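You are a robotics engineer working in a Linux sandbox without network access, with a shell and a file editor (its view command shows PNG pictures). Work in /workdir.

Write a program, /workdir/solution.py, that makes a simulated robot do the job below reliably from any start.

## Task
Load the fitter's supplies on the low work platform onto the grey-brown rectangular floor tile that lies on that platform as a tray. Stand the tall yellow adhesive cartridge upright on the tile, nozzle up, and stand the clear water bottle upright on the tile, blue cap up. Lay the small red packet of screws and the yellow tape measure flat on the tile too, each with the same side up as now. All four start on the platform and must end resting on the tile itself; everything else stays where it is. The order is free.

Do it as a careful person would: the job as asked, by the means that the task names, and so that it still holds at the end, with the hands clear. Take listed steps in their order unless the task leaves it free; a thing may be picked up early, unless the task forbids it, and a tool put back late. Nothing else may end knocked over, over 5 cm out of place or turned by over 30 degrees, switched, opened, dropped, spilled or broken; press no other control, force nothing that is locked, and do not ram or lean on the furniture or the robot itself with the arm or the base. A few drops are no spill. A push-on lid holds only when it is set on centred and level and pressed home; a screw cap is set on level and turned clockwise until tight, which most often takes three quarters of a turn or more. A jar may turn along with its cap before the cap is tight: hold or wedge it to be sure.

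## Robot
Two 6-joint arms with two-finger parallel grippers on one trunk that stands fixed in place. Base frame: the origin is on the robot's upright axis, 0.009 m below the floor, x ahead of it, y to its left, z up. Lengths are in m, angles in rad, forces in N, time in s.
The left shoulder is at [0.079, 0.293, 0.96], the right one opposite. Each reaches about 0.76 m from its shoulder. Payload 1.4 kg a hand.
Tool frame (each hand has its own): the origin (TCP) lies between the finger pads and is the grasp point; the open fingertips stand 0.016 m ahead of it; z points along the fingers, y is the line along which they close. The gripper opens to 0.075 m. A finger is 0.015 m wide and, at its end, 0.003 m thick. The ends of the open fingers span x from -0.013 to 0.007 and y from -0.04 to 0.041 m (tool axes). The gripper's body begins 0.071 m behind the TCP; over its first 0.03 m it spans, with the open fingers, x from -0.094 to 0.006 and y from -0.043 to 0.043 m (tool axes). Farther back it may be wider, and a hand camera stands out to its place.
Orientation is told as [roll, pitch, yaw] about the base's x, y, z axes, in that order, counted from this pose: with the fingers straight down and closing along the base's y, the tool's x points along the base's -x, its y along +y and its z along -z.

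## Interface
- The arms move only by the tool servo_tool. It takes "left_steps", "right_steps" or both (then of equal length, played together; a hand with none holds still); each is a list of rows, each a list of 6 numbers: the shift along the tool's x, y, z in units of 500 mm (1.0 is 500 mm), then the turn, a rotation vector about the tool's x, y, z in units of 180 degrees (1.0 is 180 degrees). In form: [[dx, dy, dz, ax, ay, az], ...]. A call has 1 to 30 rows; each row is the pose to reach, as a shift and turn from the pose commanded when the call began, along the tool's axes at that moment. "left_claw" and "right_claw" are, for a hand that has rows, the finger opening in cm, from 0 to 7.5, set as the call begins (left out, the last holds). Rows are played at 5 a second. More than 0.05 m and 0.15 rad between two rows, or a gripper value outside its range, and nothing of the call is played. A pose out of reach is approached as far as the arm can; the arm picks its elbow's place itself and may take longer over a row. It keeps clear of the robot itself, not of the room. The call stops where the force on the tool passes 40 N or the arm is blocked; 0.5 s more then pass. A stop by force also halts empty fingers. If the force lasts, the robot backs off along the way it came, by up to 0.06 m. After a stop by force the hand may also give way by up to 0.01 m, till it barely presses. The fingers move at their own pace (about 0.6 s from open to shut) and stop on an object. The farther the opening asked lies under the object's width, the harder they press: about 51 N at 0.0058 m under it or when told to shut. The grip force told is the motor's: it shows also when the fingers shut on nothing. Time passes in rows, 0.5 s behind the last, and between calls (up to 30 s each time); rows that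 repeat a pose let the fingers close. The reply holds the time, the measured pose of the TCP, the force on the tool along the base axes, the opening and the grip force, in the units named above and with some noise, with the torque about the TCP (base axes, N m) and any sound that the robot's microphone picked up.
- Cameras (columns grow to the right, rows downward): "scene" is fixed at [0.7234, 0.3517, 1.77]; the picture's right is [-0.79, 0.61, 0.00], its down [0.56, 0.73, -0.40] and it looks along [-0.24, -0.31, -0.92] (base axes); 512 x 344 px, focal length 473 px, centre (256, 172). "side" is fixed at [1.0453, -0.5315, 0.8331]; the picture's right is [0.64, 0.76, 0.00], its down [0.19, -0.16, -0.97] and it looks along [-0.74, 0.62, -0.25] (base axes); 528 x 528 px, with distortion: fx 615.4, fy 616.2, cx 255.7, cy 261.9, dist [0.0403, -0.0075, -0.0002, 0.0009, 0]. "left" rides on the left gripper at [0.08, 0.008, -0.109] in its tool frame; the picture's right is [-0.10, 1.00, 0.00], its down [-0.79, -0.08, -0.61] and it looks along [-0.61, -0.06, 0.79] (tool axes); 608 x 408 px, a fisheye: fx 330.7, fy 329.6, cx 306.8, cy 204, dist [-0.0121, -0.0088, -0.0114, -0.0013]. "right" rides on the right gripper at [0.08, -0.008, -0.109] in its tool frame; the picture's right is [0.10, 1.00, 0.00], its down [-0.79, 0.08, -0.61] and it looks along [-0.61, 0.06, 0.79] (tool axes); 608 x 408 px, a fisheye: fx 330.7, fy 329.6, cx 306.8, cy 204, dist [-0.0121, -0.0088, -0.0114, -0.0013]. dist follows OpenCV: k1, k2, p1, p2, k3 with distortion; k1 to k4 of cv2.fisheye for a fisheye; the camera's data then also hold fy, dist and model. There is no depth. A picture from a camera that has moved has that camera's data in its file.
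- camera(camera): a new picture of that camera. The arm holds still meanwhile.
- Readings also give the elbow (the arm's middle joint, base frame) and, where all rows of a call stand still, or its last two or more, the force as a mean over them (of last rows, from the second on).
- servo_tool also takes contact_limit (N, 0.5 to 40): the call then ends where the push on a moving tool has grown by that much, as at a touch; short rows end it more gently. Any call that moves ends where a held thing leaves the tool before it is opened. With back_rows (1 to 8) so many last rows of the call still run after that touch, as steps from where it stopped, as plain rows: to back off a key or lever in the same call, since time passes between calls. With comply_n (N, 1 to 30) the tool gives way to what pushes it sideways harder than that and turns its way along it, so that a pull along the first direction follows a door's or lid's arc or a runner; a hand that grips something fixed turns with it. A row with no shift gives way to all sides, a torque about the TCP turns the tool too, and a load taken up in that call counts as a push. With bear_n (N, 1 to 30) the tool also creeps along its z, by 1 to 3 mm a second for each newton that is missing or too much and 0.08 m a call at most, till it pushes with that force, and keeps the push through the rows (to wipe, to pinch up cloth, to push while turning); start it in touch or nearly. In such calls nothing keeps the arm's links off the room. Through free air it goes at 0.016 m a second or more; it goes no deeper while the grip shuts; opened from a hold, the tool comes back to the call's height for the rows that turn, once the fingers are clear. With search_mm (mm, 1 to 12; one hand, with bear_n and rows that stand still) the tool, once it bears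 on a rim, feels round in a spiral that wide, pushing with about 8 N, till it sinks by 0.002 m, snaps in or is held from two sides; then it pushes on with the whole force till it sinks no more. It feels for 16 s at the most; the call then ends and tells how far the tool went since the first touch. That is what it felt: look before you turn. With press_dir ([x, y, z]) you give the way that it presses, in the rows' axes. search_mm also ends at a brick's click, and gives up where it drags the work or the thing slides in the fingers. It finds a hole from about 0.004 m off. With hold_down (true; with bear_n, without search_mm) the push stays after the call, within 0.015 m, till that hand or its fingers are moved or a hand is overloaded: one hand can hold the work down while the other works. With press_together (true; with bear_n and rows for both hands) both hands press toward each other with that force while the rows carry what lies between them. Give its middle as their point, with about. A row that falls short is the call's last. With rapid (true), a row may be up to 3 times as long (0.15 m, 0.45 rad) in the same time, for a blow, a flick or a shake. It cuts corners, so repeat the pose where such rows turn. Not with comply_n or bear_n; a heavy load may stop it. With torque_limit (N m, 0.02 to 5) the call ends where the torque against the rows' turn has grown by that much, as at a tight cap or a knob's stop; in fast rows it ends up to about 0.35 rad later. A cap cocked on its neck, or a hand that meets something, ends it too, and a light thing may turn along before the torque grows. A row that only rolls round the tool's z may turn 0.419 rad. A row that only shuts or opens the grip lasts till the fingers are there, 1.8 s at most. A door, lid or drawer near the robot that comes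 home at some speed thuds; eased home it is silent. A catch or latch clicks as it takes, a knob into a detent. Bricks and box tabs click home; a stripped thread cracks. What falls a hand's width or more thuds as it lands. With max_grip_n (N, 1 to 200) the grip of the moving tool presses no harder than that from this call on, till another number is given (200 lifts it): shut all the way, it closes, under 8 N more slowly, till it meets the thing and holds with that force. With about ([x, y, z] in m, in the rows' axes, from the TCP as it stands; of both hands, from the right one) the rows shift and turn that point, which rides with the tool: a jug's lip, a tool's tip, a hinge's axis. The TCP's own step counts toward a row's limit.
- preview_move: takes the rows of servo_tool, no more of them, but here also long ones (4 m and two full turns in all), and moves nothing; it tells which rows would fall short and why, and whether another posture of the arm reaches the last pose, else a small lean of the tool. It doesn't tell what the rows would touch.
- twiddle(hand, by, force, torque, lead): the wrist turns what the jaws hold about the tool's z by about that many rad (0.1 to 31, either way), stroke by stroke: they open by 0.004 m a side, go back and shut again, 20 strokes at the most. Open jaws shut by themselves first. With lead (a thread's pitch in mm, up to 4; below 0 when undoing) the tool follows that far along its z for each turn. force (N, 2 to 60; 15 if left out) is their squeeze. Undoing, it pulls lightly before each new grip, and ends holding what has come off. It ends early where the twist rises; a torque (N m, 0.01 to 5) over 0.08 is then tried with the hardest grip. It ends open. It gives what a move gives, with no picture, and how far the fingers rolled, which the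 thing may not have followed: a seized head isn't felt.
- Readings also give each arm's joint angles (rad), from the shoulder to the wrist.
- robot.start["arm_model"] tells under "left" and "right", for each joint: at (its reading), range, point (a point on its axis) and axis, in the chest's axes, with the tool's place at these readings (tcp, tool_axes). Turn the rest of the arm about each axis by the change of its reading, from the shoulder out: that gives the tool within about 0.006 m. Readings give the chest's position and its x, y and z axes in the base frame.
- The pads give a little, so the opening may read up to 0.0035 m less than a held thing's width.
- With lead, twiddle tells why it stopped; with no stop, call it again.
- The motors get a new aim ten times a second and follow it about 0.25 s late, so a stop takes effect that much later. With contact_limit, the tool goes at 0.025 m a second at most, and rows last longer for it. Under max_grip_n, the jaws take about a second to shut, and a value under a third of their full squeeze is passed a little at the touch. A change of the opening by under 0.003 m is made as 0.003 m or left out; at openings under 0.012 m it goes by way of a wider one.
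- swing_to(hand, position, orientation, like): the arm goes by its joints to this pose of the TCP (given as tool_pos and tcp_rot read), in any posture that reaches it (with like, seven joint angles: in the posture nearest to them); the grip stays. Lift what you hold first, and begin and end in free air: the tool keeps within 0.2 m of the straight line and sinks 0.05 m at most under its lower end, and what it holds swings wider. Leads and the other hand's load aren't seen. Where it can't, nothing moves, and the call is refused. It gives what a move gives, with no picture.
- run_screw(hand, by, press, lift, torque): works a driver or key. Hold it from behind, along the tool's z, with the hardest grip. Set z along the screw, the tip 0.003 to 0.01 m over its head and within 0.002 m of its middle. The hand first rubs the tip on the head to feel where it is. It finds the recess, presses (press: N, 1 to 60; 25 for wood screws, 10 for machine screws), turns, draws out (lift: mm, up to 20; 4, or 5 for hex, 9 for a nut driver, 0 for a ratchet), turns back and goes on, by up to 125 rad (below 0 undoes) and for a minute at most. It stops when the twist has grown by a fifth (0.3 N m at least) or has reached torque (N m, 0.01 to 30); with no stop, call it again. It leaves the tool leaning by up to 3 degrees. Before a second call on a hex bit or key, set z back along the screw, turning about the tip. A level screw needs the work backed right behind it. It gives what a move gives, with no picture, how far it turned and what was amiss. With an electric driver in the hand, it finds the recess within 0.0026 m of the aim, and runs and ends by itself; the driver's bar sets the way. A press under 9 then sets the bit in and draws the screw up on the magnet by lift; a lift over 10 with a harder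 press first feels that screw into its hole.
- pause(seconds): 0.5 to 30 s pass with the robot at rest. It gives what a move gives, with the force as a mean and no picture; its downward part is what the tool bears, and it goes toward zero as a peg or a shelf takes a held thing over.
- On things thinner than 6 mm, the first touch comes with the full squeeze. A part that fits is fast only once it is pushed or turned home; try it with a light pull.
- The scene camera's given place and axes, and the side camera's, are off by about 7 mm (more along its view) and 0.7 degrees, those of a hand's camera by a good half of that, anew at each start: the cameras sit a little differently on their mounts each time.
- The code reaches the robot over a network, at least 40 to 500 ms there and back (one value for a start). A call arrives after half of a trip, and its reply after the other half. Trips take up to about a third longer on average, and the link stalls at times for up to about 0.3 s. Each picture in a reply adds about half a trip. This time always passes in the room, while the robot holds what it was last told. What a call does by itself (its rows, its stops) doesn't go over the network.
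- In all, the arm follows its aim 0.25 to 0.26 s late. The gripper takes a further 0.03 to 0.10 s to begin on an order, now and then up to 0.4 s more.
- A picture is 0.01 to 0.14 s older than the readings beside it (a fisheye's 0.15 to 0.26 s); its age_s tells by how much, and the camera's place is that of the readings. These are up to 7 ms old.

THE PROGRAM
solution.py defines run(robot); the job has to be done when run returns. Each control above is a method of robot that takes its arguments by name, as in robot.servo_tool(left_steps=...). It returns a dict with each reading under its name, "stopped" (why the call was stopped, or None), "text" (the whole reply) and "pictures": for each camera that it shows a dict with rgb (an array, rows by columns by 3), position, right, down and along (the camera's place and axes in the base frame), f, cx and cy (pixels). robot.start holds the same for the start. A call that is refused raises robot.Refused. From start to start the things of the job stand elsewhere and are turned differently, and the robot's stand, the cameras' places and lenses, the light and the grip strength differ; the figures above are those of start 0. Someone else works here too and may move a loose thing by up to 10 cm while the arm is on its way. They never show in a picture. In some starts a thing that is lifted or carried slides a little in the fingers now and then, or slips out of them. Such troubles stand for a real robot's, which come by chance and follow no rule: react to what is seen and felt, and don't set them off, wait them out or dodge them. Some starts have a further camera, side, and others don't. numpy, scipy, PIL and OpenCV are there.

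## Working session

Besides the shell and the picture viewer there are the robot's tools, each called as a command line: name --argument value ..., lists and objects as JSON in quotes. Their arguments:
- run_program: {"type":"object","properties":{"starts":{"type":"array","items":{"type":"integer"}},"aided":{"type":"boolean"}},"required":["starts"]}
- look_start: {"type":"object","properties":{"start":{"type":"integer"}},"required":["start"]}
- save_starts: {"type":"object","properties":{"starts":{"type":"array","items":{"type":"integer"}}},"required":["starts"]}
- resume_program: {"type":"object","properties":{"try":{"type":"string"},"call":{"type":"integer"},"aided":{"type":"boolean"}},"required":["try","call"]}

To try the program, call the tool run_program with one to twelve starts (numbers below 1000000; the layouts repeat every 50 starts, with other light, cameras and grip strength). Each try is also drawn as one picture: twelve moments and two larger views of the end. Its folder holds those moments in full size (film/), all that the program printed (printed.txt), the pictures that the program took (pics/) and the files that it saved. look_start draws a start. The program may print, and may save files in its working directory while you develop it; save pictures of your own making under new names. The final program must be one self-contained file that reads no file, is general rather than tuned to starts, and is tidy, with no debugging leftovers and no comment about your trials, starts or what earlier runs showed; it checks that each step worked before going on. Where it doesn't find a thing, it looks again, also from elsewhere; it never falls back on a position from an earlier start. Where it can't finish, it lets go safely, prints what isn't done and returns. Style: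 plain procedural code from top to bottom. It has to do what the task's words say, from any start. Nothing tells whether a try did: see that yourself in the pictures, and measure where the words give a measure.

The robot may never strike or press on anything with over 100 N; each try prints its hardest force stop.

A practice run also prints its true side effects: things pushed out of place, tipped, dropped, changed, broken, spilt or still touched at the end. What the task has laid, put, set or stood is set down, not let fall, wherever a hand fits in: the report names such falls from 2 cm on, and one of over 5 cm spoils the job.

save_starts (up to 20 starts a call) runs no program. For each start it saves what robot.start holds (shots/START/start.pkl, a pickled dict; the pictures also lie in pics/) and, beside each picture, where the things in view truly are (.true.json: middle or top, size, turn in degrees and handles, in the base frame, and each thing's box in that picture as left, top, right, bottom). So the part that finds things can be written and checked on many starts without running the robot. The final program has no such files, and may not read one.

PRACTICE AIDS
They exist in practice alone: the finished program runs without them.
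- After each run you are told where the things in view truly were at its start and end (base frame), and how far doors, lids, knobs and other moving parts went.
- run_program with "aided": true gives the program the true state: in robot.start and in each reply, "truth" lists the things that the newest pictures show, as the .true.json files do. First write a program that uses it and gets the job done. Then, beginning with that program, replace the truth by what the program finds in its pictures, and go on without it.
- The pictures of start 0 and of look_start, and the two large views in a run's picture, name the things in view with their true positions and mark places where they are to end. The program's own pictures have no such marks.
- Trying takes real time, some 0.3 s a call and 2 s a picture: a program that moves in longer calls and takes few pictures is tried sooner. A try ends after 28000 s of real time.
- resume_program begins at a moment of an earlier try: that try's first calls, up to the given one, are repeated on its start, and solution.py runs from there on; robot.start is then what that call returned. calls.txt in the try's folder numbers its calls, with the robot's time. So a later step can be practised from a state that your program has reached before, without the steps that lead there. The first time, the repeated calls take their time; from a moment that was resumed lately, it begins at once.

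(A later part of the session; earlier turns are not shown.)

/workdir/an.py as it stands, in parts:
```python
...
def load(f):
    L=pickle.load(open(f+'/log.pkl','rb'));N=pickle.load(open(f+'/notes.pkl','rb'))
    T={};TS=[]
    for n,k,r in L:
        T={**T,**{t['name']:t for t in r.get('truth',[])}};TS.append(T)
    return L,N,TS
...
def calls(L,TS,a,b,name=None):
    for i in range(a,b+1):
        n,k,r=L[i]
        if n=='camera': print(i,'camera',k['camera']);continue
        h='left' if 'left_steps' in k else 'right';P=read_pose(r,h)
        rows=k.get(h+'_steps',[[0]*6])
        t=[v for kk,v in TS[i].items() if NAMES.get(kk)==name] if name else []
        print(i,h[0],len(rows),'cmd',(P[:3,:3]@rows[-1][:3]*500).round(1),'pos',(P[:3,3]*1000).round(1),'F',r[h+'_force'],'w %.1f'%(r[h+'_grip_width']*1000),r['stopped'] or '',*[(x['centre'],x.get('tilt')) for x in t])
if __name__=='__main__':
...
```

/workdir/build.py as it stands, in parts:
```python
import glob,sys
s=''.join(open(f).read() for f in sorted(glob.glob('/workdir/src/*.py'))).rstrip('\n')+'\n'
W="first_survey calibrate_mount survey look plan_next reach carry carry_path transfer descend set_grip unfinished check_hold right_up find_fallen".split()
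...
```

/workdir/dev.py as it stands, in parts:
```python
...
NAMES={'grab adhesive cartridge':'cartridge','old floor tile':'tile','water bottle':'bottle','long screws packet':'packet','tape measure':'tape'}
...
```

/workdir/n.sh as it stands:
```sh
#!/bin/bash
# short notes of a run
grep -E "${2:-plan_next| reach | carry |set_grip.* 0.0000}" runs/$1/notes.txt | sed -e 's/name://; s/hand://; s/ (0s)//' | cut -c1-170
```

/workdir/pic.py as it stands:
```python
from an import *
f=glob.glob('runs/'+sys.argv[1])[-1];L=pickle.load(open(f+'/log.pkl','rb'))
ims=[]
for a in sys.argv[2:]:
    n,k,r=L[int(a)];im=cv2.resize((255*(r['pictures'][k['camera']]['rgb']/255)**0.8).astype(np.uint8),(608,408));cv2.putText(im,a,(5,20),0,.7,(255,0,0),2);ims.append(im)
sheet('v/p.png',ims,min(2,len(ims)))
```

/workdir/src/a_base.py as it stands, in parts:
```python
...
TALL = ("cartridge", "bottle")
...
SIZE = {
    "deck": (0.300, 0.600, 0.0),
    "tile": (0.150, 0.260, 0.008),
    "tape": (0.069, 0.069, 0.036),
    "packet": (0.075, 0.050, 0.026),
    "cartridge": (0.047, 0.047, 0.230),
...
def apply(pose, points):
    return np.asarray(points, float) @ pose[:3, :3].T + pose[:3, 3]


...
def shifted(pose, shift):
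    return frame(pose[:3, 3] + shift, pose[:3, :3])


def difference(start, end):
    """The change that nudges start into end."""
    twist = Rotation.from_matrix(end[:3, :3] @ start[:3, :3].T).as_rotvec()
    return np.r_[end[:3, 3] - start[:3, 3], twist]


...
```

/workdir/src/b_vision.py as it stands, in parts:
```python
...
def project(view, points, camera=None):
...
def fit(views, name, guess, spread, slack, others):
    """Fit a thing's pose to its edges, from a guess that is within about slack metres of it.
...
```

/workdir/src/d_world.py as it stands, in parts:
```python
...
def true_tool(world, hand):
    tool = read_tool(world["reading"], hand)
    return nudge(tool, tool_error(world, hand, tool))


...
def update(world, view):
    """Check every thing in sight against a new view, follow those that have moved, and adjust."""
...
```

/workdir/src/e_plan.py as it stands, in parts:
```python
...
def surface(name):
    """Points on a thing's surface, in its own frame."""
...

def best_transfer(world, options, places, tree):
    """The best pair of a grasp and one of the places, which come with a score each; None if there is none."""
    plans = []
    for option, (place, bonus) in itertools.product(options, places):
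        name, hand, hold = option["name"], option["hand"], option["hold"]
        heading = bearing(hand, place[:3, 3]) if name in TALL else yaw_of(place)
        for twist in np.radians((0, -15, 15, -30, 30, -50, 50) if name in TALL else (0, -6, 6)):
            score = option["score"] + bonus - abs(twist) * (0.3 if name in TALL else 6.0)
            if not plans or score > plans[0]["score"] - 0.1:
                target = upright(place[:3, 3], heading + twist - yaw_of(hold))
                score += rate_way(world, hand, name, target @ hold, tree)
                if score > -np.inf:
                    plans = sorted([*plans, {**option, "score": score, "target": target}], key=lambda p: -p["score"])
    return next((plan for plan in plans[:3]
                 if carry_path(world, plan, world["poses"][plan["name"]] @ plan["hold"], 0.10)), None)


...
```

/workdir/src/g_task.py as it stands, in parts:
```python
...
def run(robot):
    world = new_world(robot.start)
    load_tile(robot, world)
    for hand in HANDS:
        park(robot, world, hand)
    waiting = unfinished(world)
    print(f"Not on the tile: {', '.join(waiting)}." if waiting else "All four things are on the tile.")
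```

```bash
cd /workdir && python an.py 006_start7 88 125 tape | cut -c1-170
```

```text
88 r 2 cmd [ 1.7  1.5 -6. ] pos [367.6 -60.2 540.5] F [-2.1, -0.9, 2.5] w 75.1  ([0.365, -0.059, 0.524], 0)
89 r 2 cmd [-1.8 -0.3 -5.8] pos [365.5 -60.8 534.6] F [-0.8, -1.2, 2.6] w 75.1  ([0.365, -0.059, 0.524], 0)
90 r 2 cmd [-0.2 -0.2 -2.2] pos [365.3 -61.  533. ] F [-2.5, -1.9, 3.9] w 75.1  ([0.365, -0.059, 0.524], 0)
91 r 7 cmd [0. 0. 0.] pos [365.7 -60.9 533. ] F [-2.1, -0.9, 3.9] w 68.0  ([0.364, -0.059, 0.524], 0)
92 r 4 cmd [ 3.4  4.7 11.5] pos [364.9 -61.  533.6] F [1.5, 0.9, -2.3] w 68.0  ([0.363, -0.059, 0.524], 0)
93 camera right
94 r 4 cmd [ 0.3  0.8 28.4] pos [363.2 -62.5 557.1] F [2.9, 1.5, -6.3] w 68.0  ([0.361, -0.061, 0.547], 1)
95 camera right
96 r 30 cmd [ 24.5 -87.    5.4] pos [ 431.3 -105.6  560.1] F [2.9, 0.2, -5.9] w 68.0  ([0.432, -0.1, 0.549], 1)
97 r 14 cmd [ 25.3 -31.   -0.8] pos [ 465.9 -124.5  563.8] F [-0.2, 0.0, -2.6] w 68.0  ([0.469, -0.119, 0.553], 0)
98 r 30 cmd [ 17.6 -81.   -4.7] pos [ 536.9 -167.9  563.4] F [-0.9, 0.1, -0.1] w 68.0  ([0.544, -0.166, 0.554], 1)
99 r 14 cmd [ 18.  -27.7  -4.3] pos [ 564.7 -186.1  561.1] F [-3.7, 0.0, 1.4] w 67.7  ([0.571, -0.185, 0.546], 2)
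100 camera right
101 r 2 cmd [-1.2  0.  -7.7] pos [ 560.5 -187.9  551.9] F [-3.3, -0.5, 1.4] w 67.7  ([0.567, -0.188, 0.536], 2)
102 r 2 cmd [ 4.   1.4 -5.5] pos [ 567.6 -186.2  548.3] F [-3.7, -0.8, 2.1] w 67.7  ([0.574, -0.186, 0.533], 1)
103 r 2 cmd [-5.2 -1.  -5.9] pos [ 568.7 -185.9  547.2] F [-3.7, -1.8, 2.7] w 67.7  ([0.576, -0.186, 0.532], 1)
104 r 2 cmd [-8.3 -1.9 -6.8] pos [ 568.7 -186.3  547.2] F [-4.8, -0.6, 2.9] w 67.7  ([0.576, -0.186, 0.532], 1)
105 r 2 cmd [-7.2 -1.2 -6.3] pos [ 568.5 -186.1  546.7] F [-1.3, -0.5, 3.2] w 67.7  ([0.576, -0.186, 0.532], 1)
106 r 4 cmd [18.1  3.7 14.9] pos [ 570.7 -185.8  547.4] F [-0.3, 0.3, 1.9] w 67.7  ([0.578, -0.185, 0.532], 1)
107 r 3 cmd [ 4.   1.  18.5] pos [ 563.9 -187.5  549. ] F [3.5, 1.8, -7.2] w 67.7  ([0.57, -0.187, 0.533], 2)
108 r 3 cmd [ 7.9  1.9 11.4] pos [ 567.1 -185.8  557.6] F [1.3, -0.3, -5.9] w 67.7  ([0.573, -0.187, 0.541], 1)
109 r 2 cmd [6.3 3.4 4.1] pos [ 570.6 -183.8  560.9] F [0.2, -0.8, -4.8] w 67.7  ([0.577, -0.185, 0.544], 1)
110 camera right
111 r 30 cmd [-84.5 -21.7  -1.8] pos [ 501.8 -142.3  560.3] F [1.4, 0.1, -6.7] w 67.7  ([0.507, -0.14, 0.544], 1)
112 r 15 cmd [-40.8   7.6   0.2] pos [ 469.4 -122.4  561.8] F [2.6, 0.0, -5.8] w 67.7  ([0.473, -0.119, 0.545], 1)
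113 r 30 cmd [-84.3 -23.3  -8.8] pos [405.2 -78.1 566.1] F [-2.9, -0.3, -0.1] w 67.7  ([0.404, -0.076, 0.551], 1)
114 r 15 cmd [-44.2   0.2  -6.2] pos [365.7 -59.4 562. ] F [-2.3, -1.2, 0.3] w 67.7  ([0.364, -0.058, 0.546], 1)
115 camera right
116 r 3 cmd [  1.4   0.  -10.2] pos [365.5 -59.4 552.4] F [-2.7, -0.4, 0.7] w 67.7  ([0.364, -0.058, 0.537], 1)
117 r 2 cmd [ 0.7 -1.4 -6.8] pos [366.1 -60.  544.6] F [-2.6, -0.7, 1.3] w 67.7  ([0.364, -0.059, 0.529], 1)
118 r 2 cmd [ 0.  -0.6 -5.8] pos [366.6 -60.8 539.7] F [-1.8, -1.0, 1.4] w 67.7  ([0.364, -0.059, 0.524], 1)
119 r 2 cmd [ 0.4 -1.1 -5.7] pos [368.6 -58.7 539.1] F [-3.1, -1.5, 4.3] w 67.7  ([0.366, -0.056, 0.524], 1)
120 r 2 cmd [-1.5 -3.6 -6.4] pos [368.3 -58.  538.2] F [-3.5, -1.0, 4.8] w 67.7  ([0.366, -0.056, 0.524], 0)
121 r 2 cmd [-1.1 -5.  -6. ] pos [368.9 -59.2 537.8] F [-3.1, -1.4, 10.0] w 67.7  ([0.366, -0.057, 0.524], 0)
122 r 3 cmd [ 3.3  9.4 12.9] pos [368.  -57.8 538.9] F [1.7, -0.5, 0.9] w 67.7  ([0.366, -0.057, 0.524], 0)
123 r 4 cmd [-3.3 -4.8 -5.6] pos [368.6 -58.7 538.1] F [1.4, 0.7, 3.7] w 67.7  ([0.366, -0.057, 0.524], 0)
124 r 7 cmd [0. 0. 0.] pos [368.2 -58.9 538.9] F [0.0, -0.4, 0.2] w 75.1  ([0.366, -0.057, 0.524], 0)
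125 r 4 cmd [ 0.5  0.7 43.8] pos [361.6 -63.8 568.1] F [2.7, 0.4, -3.8] w 75.1  ([0.361, -0.06, 0.524], 0)
```

```bash
cd /workdir && ./n.sh 006_start8 plan_next | tail -12 | head -4; python an.py 006_start8 163 193 packet | cut -c1-170;  python an.py 006_start8 219 236 packet | cut -c1-170
```

```text
151-150 plan_next (packet) -> {packet left hold:[14 -0 22 y180 t32] score:-2.7062 target:[541 -15 506 y170 t0]} (1s)
203-202 plan_next (packet) -> {packet left hold:[14 -0 22 y180 t32] score:-2.6926 target:[541 -15 507 y170 t0]} (1s)
259-258 plan_next (packet) -> {packet left hold:[28 -0 22 y180 t32] score:-3.7313 target:[541 -15 507 y170 t0]} (1s)
289-288 plan_next (packet) -> {packet left hold:[21 -0 22 y180 t32] score:-2.5496 target:[541 -15 507 y170 t0]} (1s)
163 l 2 cmd [ 1.9 -0.1 -6.1] pos [493.  127.1 521.6] F [-3.5, 1.0, 4.0] w 64.0  ([0.499, 0.11, 0.513], 0)
164 l 2 cmd [-0.4  1.5 -6.2] pos [493.2 127.7 515.4] F [-3.5, 0.4, 3.4] w 64.0  ([0.499, 0.11, 0.513], 0)
165 l 7 cmd [0. 0. 0.] pos [494.8 127.7 515.1] F [-1.2, 0.5, 2.7] w 48.6  ([0.501, 0.111, 0.513], 0)
166 l 3 cmd [ 5.6 -2.5 10.6] pos [493.5 127.9 515.3] F [1.6, -2.1, -3.7] w 48.6  ([0.499, 0.111, 0.513], 0)
167 camera left
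168 l 5 cmd [ 1.3 -0.5 29.6] pos [493.2 127.5 543.5] F [4.2, -1.1, -4.0] w 48.6  ([0.5, 0.112, 0.541], 0)
169 camera left
170 l 21 cmd [ -12.2 -176.3  -12.1] pos [402.7 -20.8 549.5] F [-1.2, 1.7, 1.6] w 48.6  ([0.413, -0.035, 0.547], 1)
171 l 3 cmd [-9.3  3.1 -9.2] pos [393.7 -17.7 540.7] F [-1.9, 2.8, 2.9] w 48.6  ([0.404, -0.032, 0.537], 0)
172 l 20 cmd [121.2  73.9   6.7] pos [532.8 -13.9 542.6] F [-3.8, 3.5, 3.5] w 48.6  ([0.552, -0.018, 0.531], 0)
173 l 2 cmd [ 2.2  4.1 -0.7] pos [535.3  -8.4 540. ] F [-4.0, 2.9, 2.3] w 48.6  ([0.556, -0.012, 0.527], 1)
174 camera left
175 l 2 cmd [ 1.3 -1.3 -5.9] pos [538.4  -9.  535.5] F [-1.0, 0.7, 1.1] w 48.6  ([0.561, -0.016, 0.524], 1)
176 l 2 cmd [-4.8 -0.8 -6.7] pos [536.  -11.5 534. ] F [-0.5, 0.5, 1.5] w 48.6  ([0.56, -0.016, 0.521], 1)
177 l 2 cmd [-4.8 -1.9 -6.8] pos [536.  -11.6 534.1] F [0.0, 0.4, 1.6] w 48.6  ([0.56, -0.016, 0.521], 1)
178 l 2 cmd [-3.8 -0.7 -6.8] pos [536.4 -14.2 533.5] F [-2.5, 1.9, 3.3] w 48.6  ([0.559, -0.016, 0.522], 1)
179 l 3 cmd [-6.3  3.1 -7.6] pos [536.4 -14.4 533.6] F [-0.7, 1.3, 3.3] w 48.6  ([0.559, -0.016, 0.522], 1)
180 l 4 cmd [10.8  0.2 17.7] pos [532.8  -6.  531.6] F [1.8, -2.8, -3.7] w 48.6  ([0.551, -0.008, 0.522], 2)
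181 l 3 cmd [ 6.6 -4.7 19.2] pos [534.3  -6.  545.3] F [0.8, 0.1, -1.6] w 48.6  ([0.552, -0.008, 0.538], 2)
182 camera left
183 l 21 cmd [-69.  166.    2.3] pos [394.5 102.2 543.3] F [1.4, -1.8, -4.3] w 48.6  ([0.405, 0.088, 0.543], 1)
184 l 21 cmd [ 98.6 -24.6  -9.1] pos [501.1 125.5 549.6] F [-3.9, 0.3, 3.2] w 48.6  ([0.507, 0.109, 0.548], 1)
185 l 3 cmd [-6.7  2.5 -6.5] pos [494.  127.9 542.8] F [-2.5, 0.9, 2.3] w 48.6  ([0.5, 0.111, 0.541], 0)
186 camera left
187 l 3 cmd [ 1.7 -0.4 -9.3] pos [494.3 127.3 532.9] F [-2.8, 0.9, 3.1] w 48.6  ([0.501, 0.111, 0.531], 0)
188 l 2 cmd [-0.4 -0.7 -6.4] pos [493.5 127.  527.2] F [-3.1, 1.5, 3.3] w 48.6  ([0.5, 0.111, 0.525], 0)
189 l 2 cmd [ 0.4  0.1 -6.1] pos [493.1 127.6 521.3] F [-2.5, 0.9, 3.1] w 48.6  ([0.499, 0.111, 0.519], 0)
190 l 2 cmd [ 0.8 -1.  -6. ] pos [495.2 126.4 515.2] F [-4.0, 1.7, 3.2] w 48.6  ([0.502, 0.111, 0.513], 0)
191 l 3 cmd [-5.8  2.7 -4.4] pos [495.7 126.5 515. ] F [-0.3, 0.3, 3.7] w 48.6  ([0.502, 0.11, 0.513], 0)
192 l 7 cmd [0. 0. 0.] pos [496.8 126.1 515.1] F [-1.0, 0.0, 2.5] w 63.7  ([0.502, 0.11, 0.513], 0)
193 l 4 cmd [-0.4 -0.4 44.7] pos [490.2 128.4 547.8] F [2.3, -1.2, -3.8] w 63.7  ([0.498, 0.11, 0.513], 0)
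219 l 7 cmd [0. 0. 0.] pos [492.1 122.6 518.2] F [-1.0, 0.2, 2.7] w 48.6  ([0.499, 0.11, 0.513], 0)
220 l 3 cmd [ 5.8 -2.7 10.6] pos [492.2 122.6 518.5] F [4.3, -1.1, -3.6] w 48.6  ([0.499, 0.11, 0.513], 0)
221 camera left
222 l 5 cmd [ 0.1 -0.2 29.2] pos [488.  122.9 544.5] F [0.5, -0.2, -3.8] w 48.6  ([0.494, 0.111, 0.536], 5)
223 l 2 cmd [ 8.1 -0.4  3.3] pos [492.  122.9 547. ] F [2.8, -0.5, -3.8] w 48.6  ([0.498, 0.11, 0.538], 4)
224 camera left
225 l 19 cmd [-78.7 -68.2  -6.8] pos [392.3 100.4 545.1] F [0.8, 0.7, -3.3] w 48.6  ([0.402, 0.089, 0.537], 4)
226 l 22 cmd [174.9 -40.5   1. ] pos [539.9 -19.6 554.2] F [-3.9, 3.3, 3.0] w 48.6  ([0.558, -0.023, 0.535], 4)
227 l 3 cmd [-4.5  4.2 -3.3] pos [531.5 -12.8 540.8] F [2.1, -2.1, -2.7] w 48.6  ([0.549, -0.016, 0.522], 2)
228 camera left
229 l 2 cmd [ -3.1   2.  -11.4] pos [535.  -15.7 541.9] F [-2.9, 2.0, 3.5] w 48.6  ([0.554, -0.02, 0.522], 2)
230 l 2 cmd [-3.   2.8 -6.2] pos [536.8 -16.3 540.6] F [3.3, -2.7, 0.9] w 48.6  ([0.556, -0.02, 0.521], 1)
231 l 2 cmd [-5.2  3.4 -6.4] pos [536.5 -16.2 540.4] F [3.1, -2.6, 1.2] w 48.6  ([0.556, -0.02, 0.521], 0)
232 l 2 cmd [-3.4  5.1 -6.3] pos [536.9 -15.7 539.2] F [3.7, -3.5, 2.3] w 48.6  ([0.556, -0.02, 0.521], 1)
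233 l 4 cmd [ 13.6 -11.4  18.5] pos [536.7 -16.  540.3] F [-2.8, 1.7, 2.4] w 48.6  ([0.556, -0.02, 0.521], 0)
234 camera left
235 l 22 cmd [-75.  162.4  16.6] pos [386.7 102.1 540.7] F [0.6, -1.8, -4.4] w 48.6  ([0.396, 0.089, 0.533], 2)
236 l 3 cmd [11.  -3.8  5.8] pos [395.7  99.4 545.7] F [0.8, -0.8, -4.3] w 48.6  ([0.405, 0.087, 0.538], 0)
```

```bash
cd /workdir && cp -r src src_006 && cat > snap.py <<'EOF'
# replay a logged run through the code of that time and keep the world at every picture
import glob,pickle,sys,copy
exec(''.join(open(f).read() for f in sorted(glob.glob('/workdir/'+sys.argv[2]+'/*.py'))))
for f in sorted(glob.glob('runs/'+sys.argv[1])):
    L=pickle.load(open(f+'/log.pkl','rb'));S={}
    class R:
        start=L[0][2];i=0
        def __getattr__(s,n):
            def call(**k):
                R.i+=1;assert L[R.i][0]==n and set(k)==set(L[R.i][1]),(R.i,n)
                return L[R.i][2]
            return call
    tv=globals().setdefault('_tv',take_view)
    def take_view(robot,world,camera):
        S[R.i+1]=copy.deepcopy({k:v for k,v in world.items() if k not in('views','reading','clutter')})
        return tv(robot,world,camera)
    try: run(R())
    except Exception as e: print('diverged',repr(e))
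    print(f,R.i,len(L));pickle.dump(S,open(f+'/snaps.pkl','wb'))
EOF
(OMP_NUM_THREADS=1 python snap.py '006_start[789]' src_006 > /tmp/s1.txt 2>&1 &) ; OMP_NUM_THREADS=1 python snap.py '006_start1[0237]' src_006; cat /tmp/s1.txt
```

```text
All four things are on the tile.
runs/006_start10 198 199
All four things are on the tile.
runs/006_start12 268 269
All four things are on the tile.
runs/006_start13 251 252
All four things are on the tile.
runs/006_start17 263 264
All four things are on the tile.
runs/006_start7 448 449
Not on the tile: tape, packet.
runs/006_start8 801 802
All four things are on the tile.
runs/006_start9 510 511
```

```bash
cd /workdir && ./n.sh 006_start9 'carry |set_grip.* 0.0000' | head -24; python an.py 006_start9 145 160 cartridge | cut -c1-150; python an.py 006_start9 306 322 bottle | cut -c1-150
```

```text
69-69 set_grip right 0.0000 40 -> 0.0679
72-75 carry tape -> False
105-105 set_grip right 0.0000 40 -> 0.0679
108-120 carry tape -> True
145-145 set_grip right 0.0000 40 -> 0.0468
148-154 carry cartridge -> False
155-169 carry cartridge -> False
194-194 set_grip right 0.0000 40 -> 0.0472
197-208 carry cartridge -> False
209-223 carry cartridge -> False
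263-263 set_grip right 0.0000 40 -> 0.0468
266-280 carry cartridge -> True
306-306 set_grip right 0.0000 45 -> 0.0296
309-320 carry bottle -> False
321-332 carry bottle -> False
360-360 set_grip right 0.0000 45 -> 0.0293
363-363 carry bottle -> False
388-388 set_grip right 0.0000 45 -> 0.0296
391-401 carry bottle -> False
402-415 carry bottle -> True
440-440 set_grip right 0.0000 45 -> 0.0293
443-453 carry bottle -> True
483-483 set_grip left 0.0000 25 -> 0.0484
486-498 carry packet -> True (1s)
145 r 7 cmd [0. 0. 0.] pos [422.2  20.  670.8] F [-0.5, -1.2, 2.0] w 46.8  ([0.424, 0.02, 0.61], 0)
146 r 5 cmd [16.  14.8 26.7] pos [422.5  20.9 672.1] F [-0.6, -1.0, -5.3] w 46.8  ([0.424, 0.02, 0.61], 0)
147 camera right
148 r 4 cmd [-1.2 -0.7 27.1] pos [429.5  28.7 711.8] F [1.9, 0.0, -0.3] w 46.4  ([0.425, 0.019, 0.611], 2)
149 r 3 cmd [-11.  -12.  -21.4] pos [430.1  26.6 710.3] F [-1.8, -0.3, 4.6] w 46.4  ([0.425, 0.019, 0.611], 2)
150 r 3 cmd [ -6.5  -8.4 -12.7] pos [430.9  27.9 709.8] F [-2.9, -2.5, 6.3] w 46.4  ([0.425, 0.02, 0.611], 2)
151 r 3 cmd [ -7.1 -10.2 -12.2] pos [431.1  27.1 709.1] F [-2.1, -1.6, 9.9] w 46.4  ([0.425, 0.02, 0.611], 2)
152 r 3 cmd [ -7.6  -9.  -11.5] pos [431.3  26.2 708.7] F [-2.1, -0.1, 12.4] w 46.4  ([0.426, 0.02, 0.611], 2)
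153 r 3 cmd [ -7.1  -9.  -11.1] pos [431.4  25.4 708. ] F [-3.6, -1.0, 12.9] w 46.4  ([0.426, 0.019, 0.611], 2)
154 r 3 cmd [ -6.4  -8.9 -10.4] pos [431.2  25.  707.4] F [-2.9, 0.8, 15.7] w 46.4  ([0.426, 0.02, 0.611], 2)
155 r 3 cmd [ 2.8  2.  -6.8] pos [433.1  29.2 707.4] F [-1.8, 0.7, 17.6] w 46.4  ([0.427, 0.022, 0.611], 3)
156 r 3 cmd [-2.6 -4.6 -9.3] pos [434.4  30.5 706.9] F [-2.6, 1.0, 19.3] w 46.4  ([0.428, 0.023, 0.612], 4)
157 r 3 cmd [ -6.2  -7.  -10.3] pos [433.8  30.5 705.8] F [-2.4, 0.5, 20.9] w 46.4  ([0.428, 0.024, 0.612], 4)
158 r 3 cmd [-3.3 -4.6 -7.4] pos [433.1  30.3 705.2] F [-1.7, 0.0, 22.8] w 46.4  ([0.428, 0.024, 0.612], 4)
159 r 3 cmd [-1.  -4.3 -6. ] pos [433.7  32.9 705. ] F [-3.5, -1.2, 24.2] w 46.4  ([0.428, 0.025, 0.612], 4)
160 r 3 cmd [-9.5 -7.2 -9.3] pos [430.9  32.4 703.3] F [-2.5, 0.7, 23.0] w 46.4  ([0.428, 0.026, 0.612], 4)
306 r 7 cmd [0. 0. 0.] pos [383.5  99.8 712.6] F [-0.5, -3.3, 1.2] w 29.6  ([0.385, 0.097, 0.605], 0)
307 r 6 cmd [16.3 20.2 34. ] pos [384.1 100.6 714.4] F [0.0, -1.6, -6.0] w 29.6  ([0.385, 0.097, 0.605], 0)
308 camera right
309 r 5 cmd [ 2.6  3.1 30.9] pos [383.7  99.6 739.2] F [0.4, 1.0, -6.8] w 29.6  ([0.383, 0.096, 0.63], 1)
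310 camera right
311 r 14 cmd [  40.4 -111.9    2.6] pos [444.9   8.  740.2] F [2.0, 3.2, -7.3] w 29.3  ([0.442, 0.007, 0.631], 0)
312 r 20 cmd [ 117.9 -131.5   -4.3] pos [589.7 -85.  748.2] F [-6.9, -1.5, -3.5] w 28.9  ([0.585, -0.084, 0.627], 1)
313 r 2 cmd [-3.3 -0.8 -7.8] pos [587.4 -86.1 740.1] F [-6.0, -3.3, -2.8] w 28.9  ([0.582, -0.088, 0.619], 1)
314 camera right
315 r 2 cmd [ 0.5  1.4 -6.3] pos [588.5 -85.  735.1] F [-5.6, -2.9, -2.4] w 28.9  ([0.583, -0.088, 0.614], 1)
316 r 2 cmd [-5.9 -2.1 -9.8] pos [590.9 -84.6 735.1] F [-0.2, 0.0, -1.5] w 28.9  ([0.584, -0.087, 0.614], 2)
317 r 2 cmd [-4.9 -1.3 -6.7] pos [592.3 -83.1 734.8] F [0.0, -0.1, -0.4] w 28.9  ([0.586, -0.087, 0.614], 3)
318 r 2 cmd [-6.7 -2.8 -6.7] pos [592.1 -83.5 734.6] F [-0.2, -0.3, 0.0] w 28.9  ([0.586, -0.087, 0.614], 3)
319 r 2 cmd [-5.8 -1.8 -6.4] pos [591.6 -83.7 734. ] F [-1.8, -0.4, 1.4] w 28.9  ([0.585, -0.087, 0.614], 3)
320 r 4 cmd [17.5  6.4 20.5] pos [593.1 -83.9 735.6] F [4.4, 1.1, -2.7] w 28.9  ([0.585, -0.087, 0.614], 3)
321 camera right
322 r 14 cmd [-114.    30.8   16.3] pos [490.2 -33.9 735.6] F [4.8, 1.8, -6.9] w 28.9  ([0.484, -0.04, 0.615], 3)
```

```bash
cd /workdir && python - <<'EOF'
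from an import *
L,N,TS=load('runs/006_start9')
print([i for i in range(100,125) if L[i][0]=='camera'],[i for i in range(194,225) if L[i][0]=='camera'],[i for i in range(483,500) if L[i][0]=='camera'])
calls(L,TS,194,208,'cartridge')
EOF
python pic.py 006_start9 196 203 308 314 107 114 485 492
```

```text
[107, 110, 114] [196, 198, 202, 212, 216] [485, 487, 491]
194 r 7 cmd [0. 0. 0.] pos [419.2  19.3 671.2] F [-1.5, -2.3, 2.1] w 47.2  ([0.422, 0.02, 0.61], 0)
195 r 5 cmd [14.9 14.2 25.7] pos [419.9  20.1 672.7] F [0.1, -0.2, -4.4] w 47.2  ([0.422, 0.02, 0.61], 0)
196 camera right
197 r 4 cmd [-0.5 -0.  26.9] pos [419.4  20.  697. ] F [3.6, 1.5, -7.0] w 47.2  ([0.421, 0.02, 0.635], 0)
198 camera right
199 r 20 cmd [   8.2 -118.5    6.6] pos [473.8 -76.3 697.5] F [1.4, 1.1, -7.2] w 46.8  ([0.474, -0.075, 0.631], 1)
200 r 20 cmd [   3.9 -120.9   -3.7] pos [ 537.  -174.8  703.9] F [-3.4, -1.0, -1.4] w 46.8  ([0.538, -0.173, 0.632], 1)
201 r 2 cmd [-4.4  0.  -5.6] pos [ 533.3 -175.1  698.7] F [-2.9, -0.8, -1.0] w 46.8  ([0.533, -0.174, 0.627], 1)
202 camera right
203 r 2 cmd [ 0.6  1.  -6.4] pos [ 534.6 -174.4  692.7] F [-1.1, -0.8, -1.0] w 46.8  ([0.535, -0.174, 0.621], 1)
204 r 2 cmd [-1.9  0.  -6. ] pos [ 534.2 -174.2  690. ] F [-3.0, -0.6, 0.7] w 46.8  ([0.535, -0.174, 0.618], 0)
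205 r 2 cmd [-1.9  0.3 -6.2] pos [ 535.9 -173.6  689.5] F [-5.7, -2.0, 2.1] w 46.8  ([0.537, -0.174, 0.618], 0)
206 r 2 cmd [-5.1 -0.8 -7.2] pos [ 538.5 -172.6  689.3] F [-4.9, -1.2, 4.7] w 46.8  ([0.54, -0.173, 0.618], 0)
207 r 2 cmd [-8.2 -0.1 -7.2] pos [ 538.  -172.1  689. ] F [-3.4, -0.6, 5.9] w 46.8  ([0.54, -0.173, 0.618], 0)
208 r 4 cmd [14.1  2.1 17.5] pos [ 538.9 -172.4  689.7] F [-1.0, 1.2, -0.3] w 46.8  ([0.54, -0.173, 0.618], 0)Traceback (most recent call last):
  File "/workdir/pic.py", line 5, in <module>
    n,k,r=L[int(a)];im=cv2.resize((255*(r['pictures'][k['camera']]['rgb']/255)**0.8).astype(np.uint8),(608,408));cv2.putText(im,a,(5,20),0,.7,(255,0,0),2);ims.append(im)
                                                      ~^^^^^^^^^^
KeyError: 'camera'
```

```bash
cd /workdir && python pic.py 006_start9 196 202 308 314 107 114 485 491
```

```text
(no output)
```

View /workdir/v/p.png

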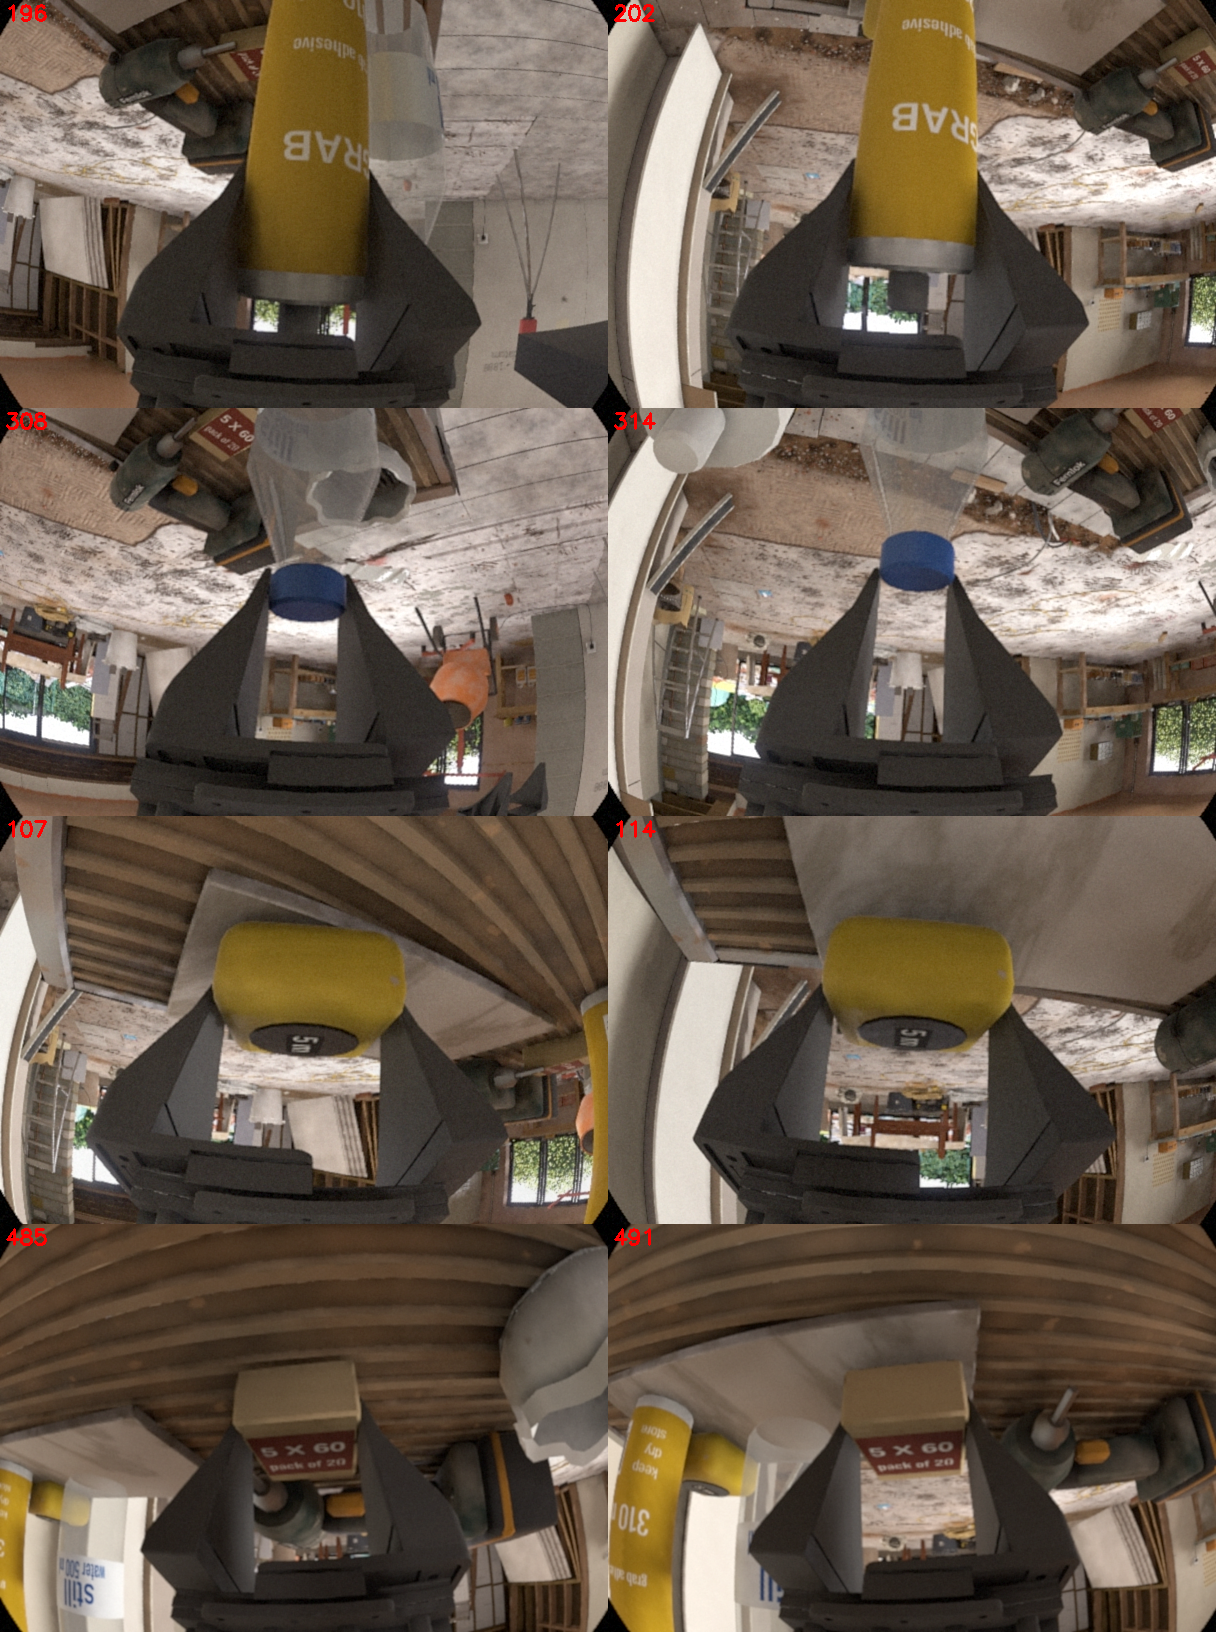

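```bash
cd /workdir && cat > t_hold.py <<'EOF'
from an import *
import re,copy
def mask_thing(view,name,pose):
    covered=np.zeros(view["open"].shape,np.uint8)
    cv2.fillConvexPoly(covered,cv2.convexHull(project(view,apply(pose,surface(name))).round().astype(np.int32)),1)
    view["open"]=view["open"]*(1-cv2.dilate(covered,np.ones((21,21),np.uint8)))
def seen_hold(view,name,hold):
    tool=view["pose"]@np.linalg.inv(view["mount"])
    ex=tool@np.linalg.inv(hold)
    fits=[fit([view],name,shifted(ex,[0,0,-drop]),[0.003,0.003,0.02,ROT,ROT,0.01],0.010,{}) for drop in (0,.012,.024,.036)]
    pose,match,shown=max(fits,key=lambda f:f[1]*f[2])
    return np.linalg.inv(pose)@tool,match,shown
ROT=float(sys.argv[2])
for f in sorted(glob.glob('runs/'+sys.argv[1])):
    L,N,TS=load(f);S=pickle.load(open(f+'/snaps.pkl','rb'))
    class R:
        def camera(s,camera): return L[s.i][2]
    rb=R();cnt={}
    for e,n,text,poses,state in N:
        if n=='plan_next' and 'target' in text: nm=text.split('name:')[1].split()[0]
        if n=='set_grip' and ' 0.0000 ' in text: g=e;org=poses[nm]
        if n=='reach' : g=None
        if n=='transfer' and g:
            cnt[nm]=cnt.get(nm,0)+1
            if cnt[nm]>4 and g!=705: continue
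            out='%s %s'%(f[14:],nm[:2]);ref=None
            for i in range(g,e):
                if L[i][0]!='camera': continue
                w=copy.deepcopy(S[i]);w['reading']=L[i-1][2];h=L[i][1]['camera'];rb.i=i
                if w['reading'][h+'_grip_width']<.01: continue
                v=take_view(rb,w,h);T=true_tool(w,h)
                tr=[x for k,x in TS[i].items() if NAMES.get(k)==nm][0];c=np.array(tr['centre'])
                mid=[0,0,SIZE[nm][2]/2]
                if ref is None:
                    hold=np.linalg.inv(org)@T;ref=seen_hold(v,nm,hold)[0];off=apply(org,mid)-c
                    out+=' bias %s'%(1000*(apply(T@np.linalg.inv(ref),mid)-apply(org,mid))).round().astype(int);continue
                s,m,sh=seen_hold(v,nm,ref)
                P=T@np.linalg.inv(s);P0=T@np.linalg.inv(ref);sl=apply(P,mid)-apply(P0,mid)
                e0=apply(T@np.linalg.inv(hold),mid)+sl-c-off
                out+=' | %d m%.1f sl %.0f r%.0f/%d e%s'%(i,m,sl[2]*1000,np.degrees(np.linalg.norm(difference(P,P0)[3:5])),tr['tilt'],(e0*1000).round().astype(int))
                if nm not in TALL and abs(e0).max()>.003:
                    mask_thing(v,nm,P);fd=update(w,v);T=true_tool(w,h)
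                    out+='>%s'%((apply(T@np.linalg.inv(hold),mid)+sl-c-off)*1000).round().astype(int)+''.join(x[0] for x in fd)
            print(re.sub(r'\[ +','[',re.sub(' +',' ',out)))
EOF
python t_hold.py '006_start[789]' 0.02 | cut -c1-250; python t_hold.py '006_start1[0237]' 0.02 | cut -c1-250
```

```text
7 ta bias [0 -3 2] | 95 m0.6 sl -0 r0/1 e[-1 1 0] | 100 m0.5 sl -6 r1/2 e[-2 -3 0] | 110 m0.5 sl -6 r1/1 e[-1 -2 2] | 115 m0.5 sl -6 r1/1 e[-1 1 1]
7 ta bias [-1 -2 1] | 155 m0.6 sl 0 r0/0 e[-1 0 1] | 160 m0.5 sl -0 r0/3 e[-6 -5 1]>[-6 -5 1]t
7 ta bias [-3 1 3] | 202 m0.7 sl 0 r0/0 e[0 -1 1] | 206 m0.9 sl 0 r1/1 e[0 2 0]
7 ca bias [1 0 2] | 244 m0.9 sl 0 r0/0 e[1 0 0]
7 ca bias [1 -2 1] | 281 m0.8 sl -0 r0/1 e[0 0 1] | 284 m0.8 sl -5 r0/1 e[0 2 4] | 296 m0.8 sl -5 r0/0 e[0 0 6] | 299 m0.8 sl -5 r0/1 e[-1 -2 1]
7 ca bias [1 -2 1] | 338 m0.8 sl -0 r0/1 e[0 0 0] | 341 m0.8 sl 0 r0/1 e[-1 2 3]
7 bo bias [-2 0 5] | 379 m1.0 sl -0 r0/0 e[0 1 1] | 383 m0.9 sl -1 r0/1 e[-1 -3 -4]
7 pa bias [0 0 0] | 426 m0.7 sl 0 r0/1 e[0 0 0] | 430 m0.1 sl 0 r0/0 e[-1 -2 3]>[-2 -1 3]t
8 ta bias [1 -1 3] | 54 m0.7 sl 0 r0/0 e[0 -1 0] | 59 m0.6 sl 0 r1/1 e[-1 0 1]
8 ca bias [-1 2 3] | 93 m0.8 sl 0 r0/0 e[-1 0 0] | 96 m0.8 sl -0 r0/1 e[-1 -3 -2]
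8 bo bias [0 0 6] | 129 m0.7 sl 0 r0/0 e[0 -1 1] | 133 m1.0 sl -8 r0/1 e[1 -4 -5]
8 pa bias [-1 0 0] | 169 m1.0 sl -1 r0/0 e[-1 -3 0]>[-1 -3 0] | 174 m1.0 sl -0 r0/1 e[-12 -6 11]>[-13 -6 11]t | 182 m1.0 sl -1 r0/2 e[-7 -6 6]>[-9 -6 6]t | 186 m1.0 sl -1 r0/0 e[0 -2 -1]
8 pa bias [1 -1 0] | 224 m1.0 sl -4 r4/4 e[1 -2 -1] | 228 m1.0 sl -4 r1/2 e[-7 -3 10]>[-5 -3 11]ct | 234 m1.0 sl -3 r0/0 e[-10 -3 12]>[-8 -3 12]t | 239 m1.0 sl -7 r4/5 e[1 -4 -2]>[1 -4 -2]
8 pa bias [0 -2 -1] | 277 m0.9 sl -30 r1/0 e[3 -4 -2]>[3 -4 -2]t
8 pa bias [0 -2 -1] | 307 m1.0 sl -0 r0/0 e[1 -1 0] | 312 m1.0 sl 0 r1/0 e[-9 -6 10]>[-8 -5 10]t | 319 m1.0 sl 1 r1/0 e[-13 -4 13]>[-15 -4 13]t | 324 m1.0 sl 0 r1/0 e[-1 -2 -1]
8 pa bias [0 0 0] | 709 m0.0 sl 0 r0/0 e[0 0 0] | 718 m0.0 sl 0 r0/6 e[-9 -1 15]>[-8 -1 15]t | 724 m0.0 sl 0 r0/0 e[-13 -1 15]>[-13 -1 15]t | 729 m0.9 sl -1 r0/6 e[-3 2 2]>[-3 2 2]ct
9 ta bias [0 -1 1] | 73 m0.6 sl 0 r0/1 e[1 -1 0] | 76 m0.2 sl -47 r1/0 e[33 4 -15]>[35 6 -14]t
9 ta bias [-2 -1 2] | 110 m0.6 sl -2 r1/1 e[0 0 1] | 114 m0.6 sl -2 r1/1 e[0 -3 1]
9 ca bias [1 2 3] | 162 m0.6 sl -39 r1/4 e[6 10 -10] | 165 m0.6 sl -41 r1/2 e[0 -2 -13]
9 ca bias [1 1 3] | 198 m0.9 sl 0 r0/0 e[0 0 -1] | 202 m0.8 sl -11 r0/1 e[-2 0 -2] | 212 m0.8 sl -10 r0/1 e[-1 1 0] | 216 m0.9 sl -10 r0/2 e[1 1 0]
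9 ca bias [1 1 2] | 267 m0.9 sl 0 r0/0 e[0 0 0] | 271 m0.8 sl -0 r0/1 e[-2 1 -1]
9 bo bias [-1 0 5] | 310 m1.0 sl -0 r0/1 e[0 0 0] | 314 m1.0 sl -14 r0/1 e[3 0 -2] | 321 m1.0 sl -15 r1/3 e[8 3 -2] | 326 m1.0 sl -15 r1/3 e[5 7 -3]
9 bo bias [0 0 4]
9 bo bias [-1 0 3] | 392 m1.0 sl -0 r0/1 e[0 1 0] | 395 m1.0 sl -6 r0/1 e[1 0 0] | 405 m1.0 sl -6 r0/1 e[2 2 0] | 408 m1.0 sl -6 r0/1 e[2 3 -1]
9 bo bias [0 0 3] | 444 m1.0 sl -0 r0/0 e[-1 1 1] | 447 m1.0 sl -5 r0/1 e[1 0 -1]
9 pa bias [2 0 0] | 487 m1.0 sl -0 r0/0 e[0 -1 1] | 491 m1.0 sl 0 r0/0 e[1 -1 1]
10 ta bias [-2 1 1] | 45 m0.7 sl -0 r0/0 e[1 -1 0] | 49 m0.7 sl 0 r0/0 e[1 -2 1]
10 ca bias [1 0 3] | 84 m0.9 sl 0 r0/0 e[0 -1 0] | 88 m0.9 sl -1 r0/1 e[1 -5 -3]
10 bo bias [0 0 9] | 126 m1.0 sl -0 r0/0 e[0 0 0] | 130 m1.0 sl -2 r0/0 e[-1 -2 -4]
10 pa bias [1 -1 1] | 173 m0.4 sl 4 r0/0 e[1 3 3]>[1 3 4]t | 178 m0.3 sl 3 r0/5 e[2 -2 6]>[1 -2 6]t
12 ta bias [-2 0 0] | 53 m0.5 sl -0 r1/0 e[0 0 -1] | 56 m0.6 sl 1 r2/0 e[-1 -3 2]
12 ca bias [-1 2 -30] | 112 m0.8 sl -13 r0/0 e[0 0 -13] | 116 m0.9 sl -15 r0/1 e[-4 -3 -14]
12 bo bias [1 1 1] | 156 m0.5 sl -0 r0/1 e[0 0 0] | 159 m0.5 sl -0 r0/0 e[0 -2 1]
12 pa bias [-1 0 1] | 203 m1.0 sl -0 r0/1 e[0 -2 0] | 208 m1.0 sl -0 r0/0 e[-2 2 0]
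12 pa bias [-1 1 3] | 248 m1.0 sl -0 r0/0 e[0 1 0] | 253 m1.0 sl -0 r0/1 e[-1 -6 -4]>[-1 -5 -4]ctt
13 ta bias [-4 0 3] | 42 m0.6 sl 1 r0/1 e[-2 -1 1] | 45 m0.5 sl 0 r1/0 e[1 -3 0]>[2 -2 0]t
13 ca bias [0 0 3] | 84 m0.9 sl 0 r0/1 e[0 0 0] | 88 m0.8 sl -11 r1/1 e[1 -1 -11]
13 bo bias [1 0 1] | 127 m0.5 sl -1 r0/0 e[1 -1 -1] | 130 m0.6 sl -0 r0/0 e[1 0 1]
13 pa bias [-4 0 1] | 185 m1.0 sl -0 r0/0 e[0 1 0] | 190 m1.0 sl -0 r0/1 e[-6 5 0]>[-6 5 0]t
13 pa bias [0 1 3] | 230 m0.8 sl -0 r0/0 e[1 0 -1] | 235 m0.2 sl -0 r0/1 e[-2 -4 -3]>[-1 -3 -3]ct
17 ta bias [-2 2 1] | 84 m0.5 sl 0 r1/0 e[0 0 1] | 87 m0.7 sl 0 r1/0 e[2 -2 2]
17 ca bias [1 1 2] | 123 m0.9 sl 0 r0/1 e[0 -1 1] | 127 m0.8 sl -0 r0/1 e[0 -6 -3]
17 bo bias [0 -1 4] | 159 m1.0 sl -0 r0/0 e[0 0 0] | 163 m0.9 sl 0 r0/1 e[-1 -5 -2]
17 pa bias [0 0 1] | 197 m1.0 sl -0 r0/0 e[0 0 1] | 201 m1.0 sl -0 r0/1 e[-1 -4 2]>[-2 -3 1]t
17 pa bias [1 1 0] | 240 m0.8 sl -0 r0/0 e[-1 1 0] | 244 m0.1 sl 3 r0/0 e[-1 -4 2]>[-1 -2 2]ctt
```

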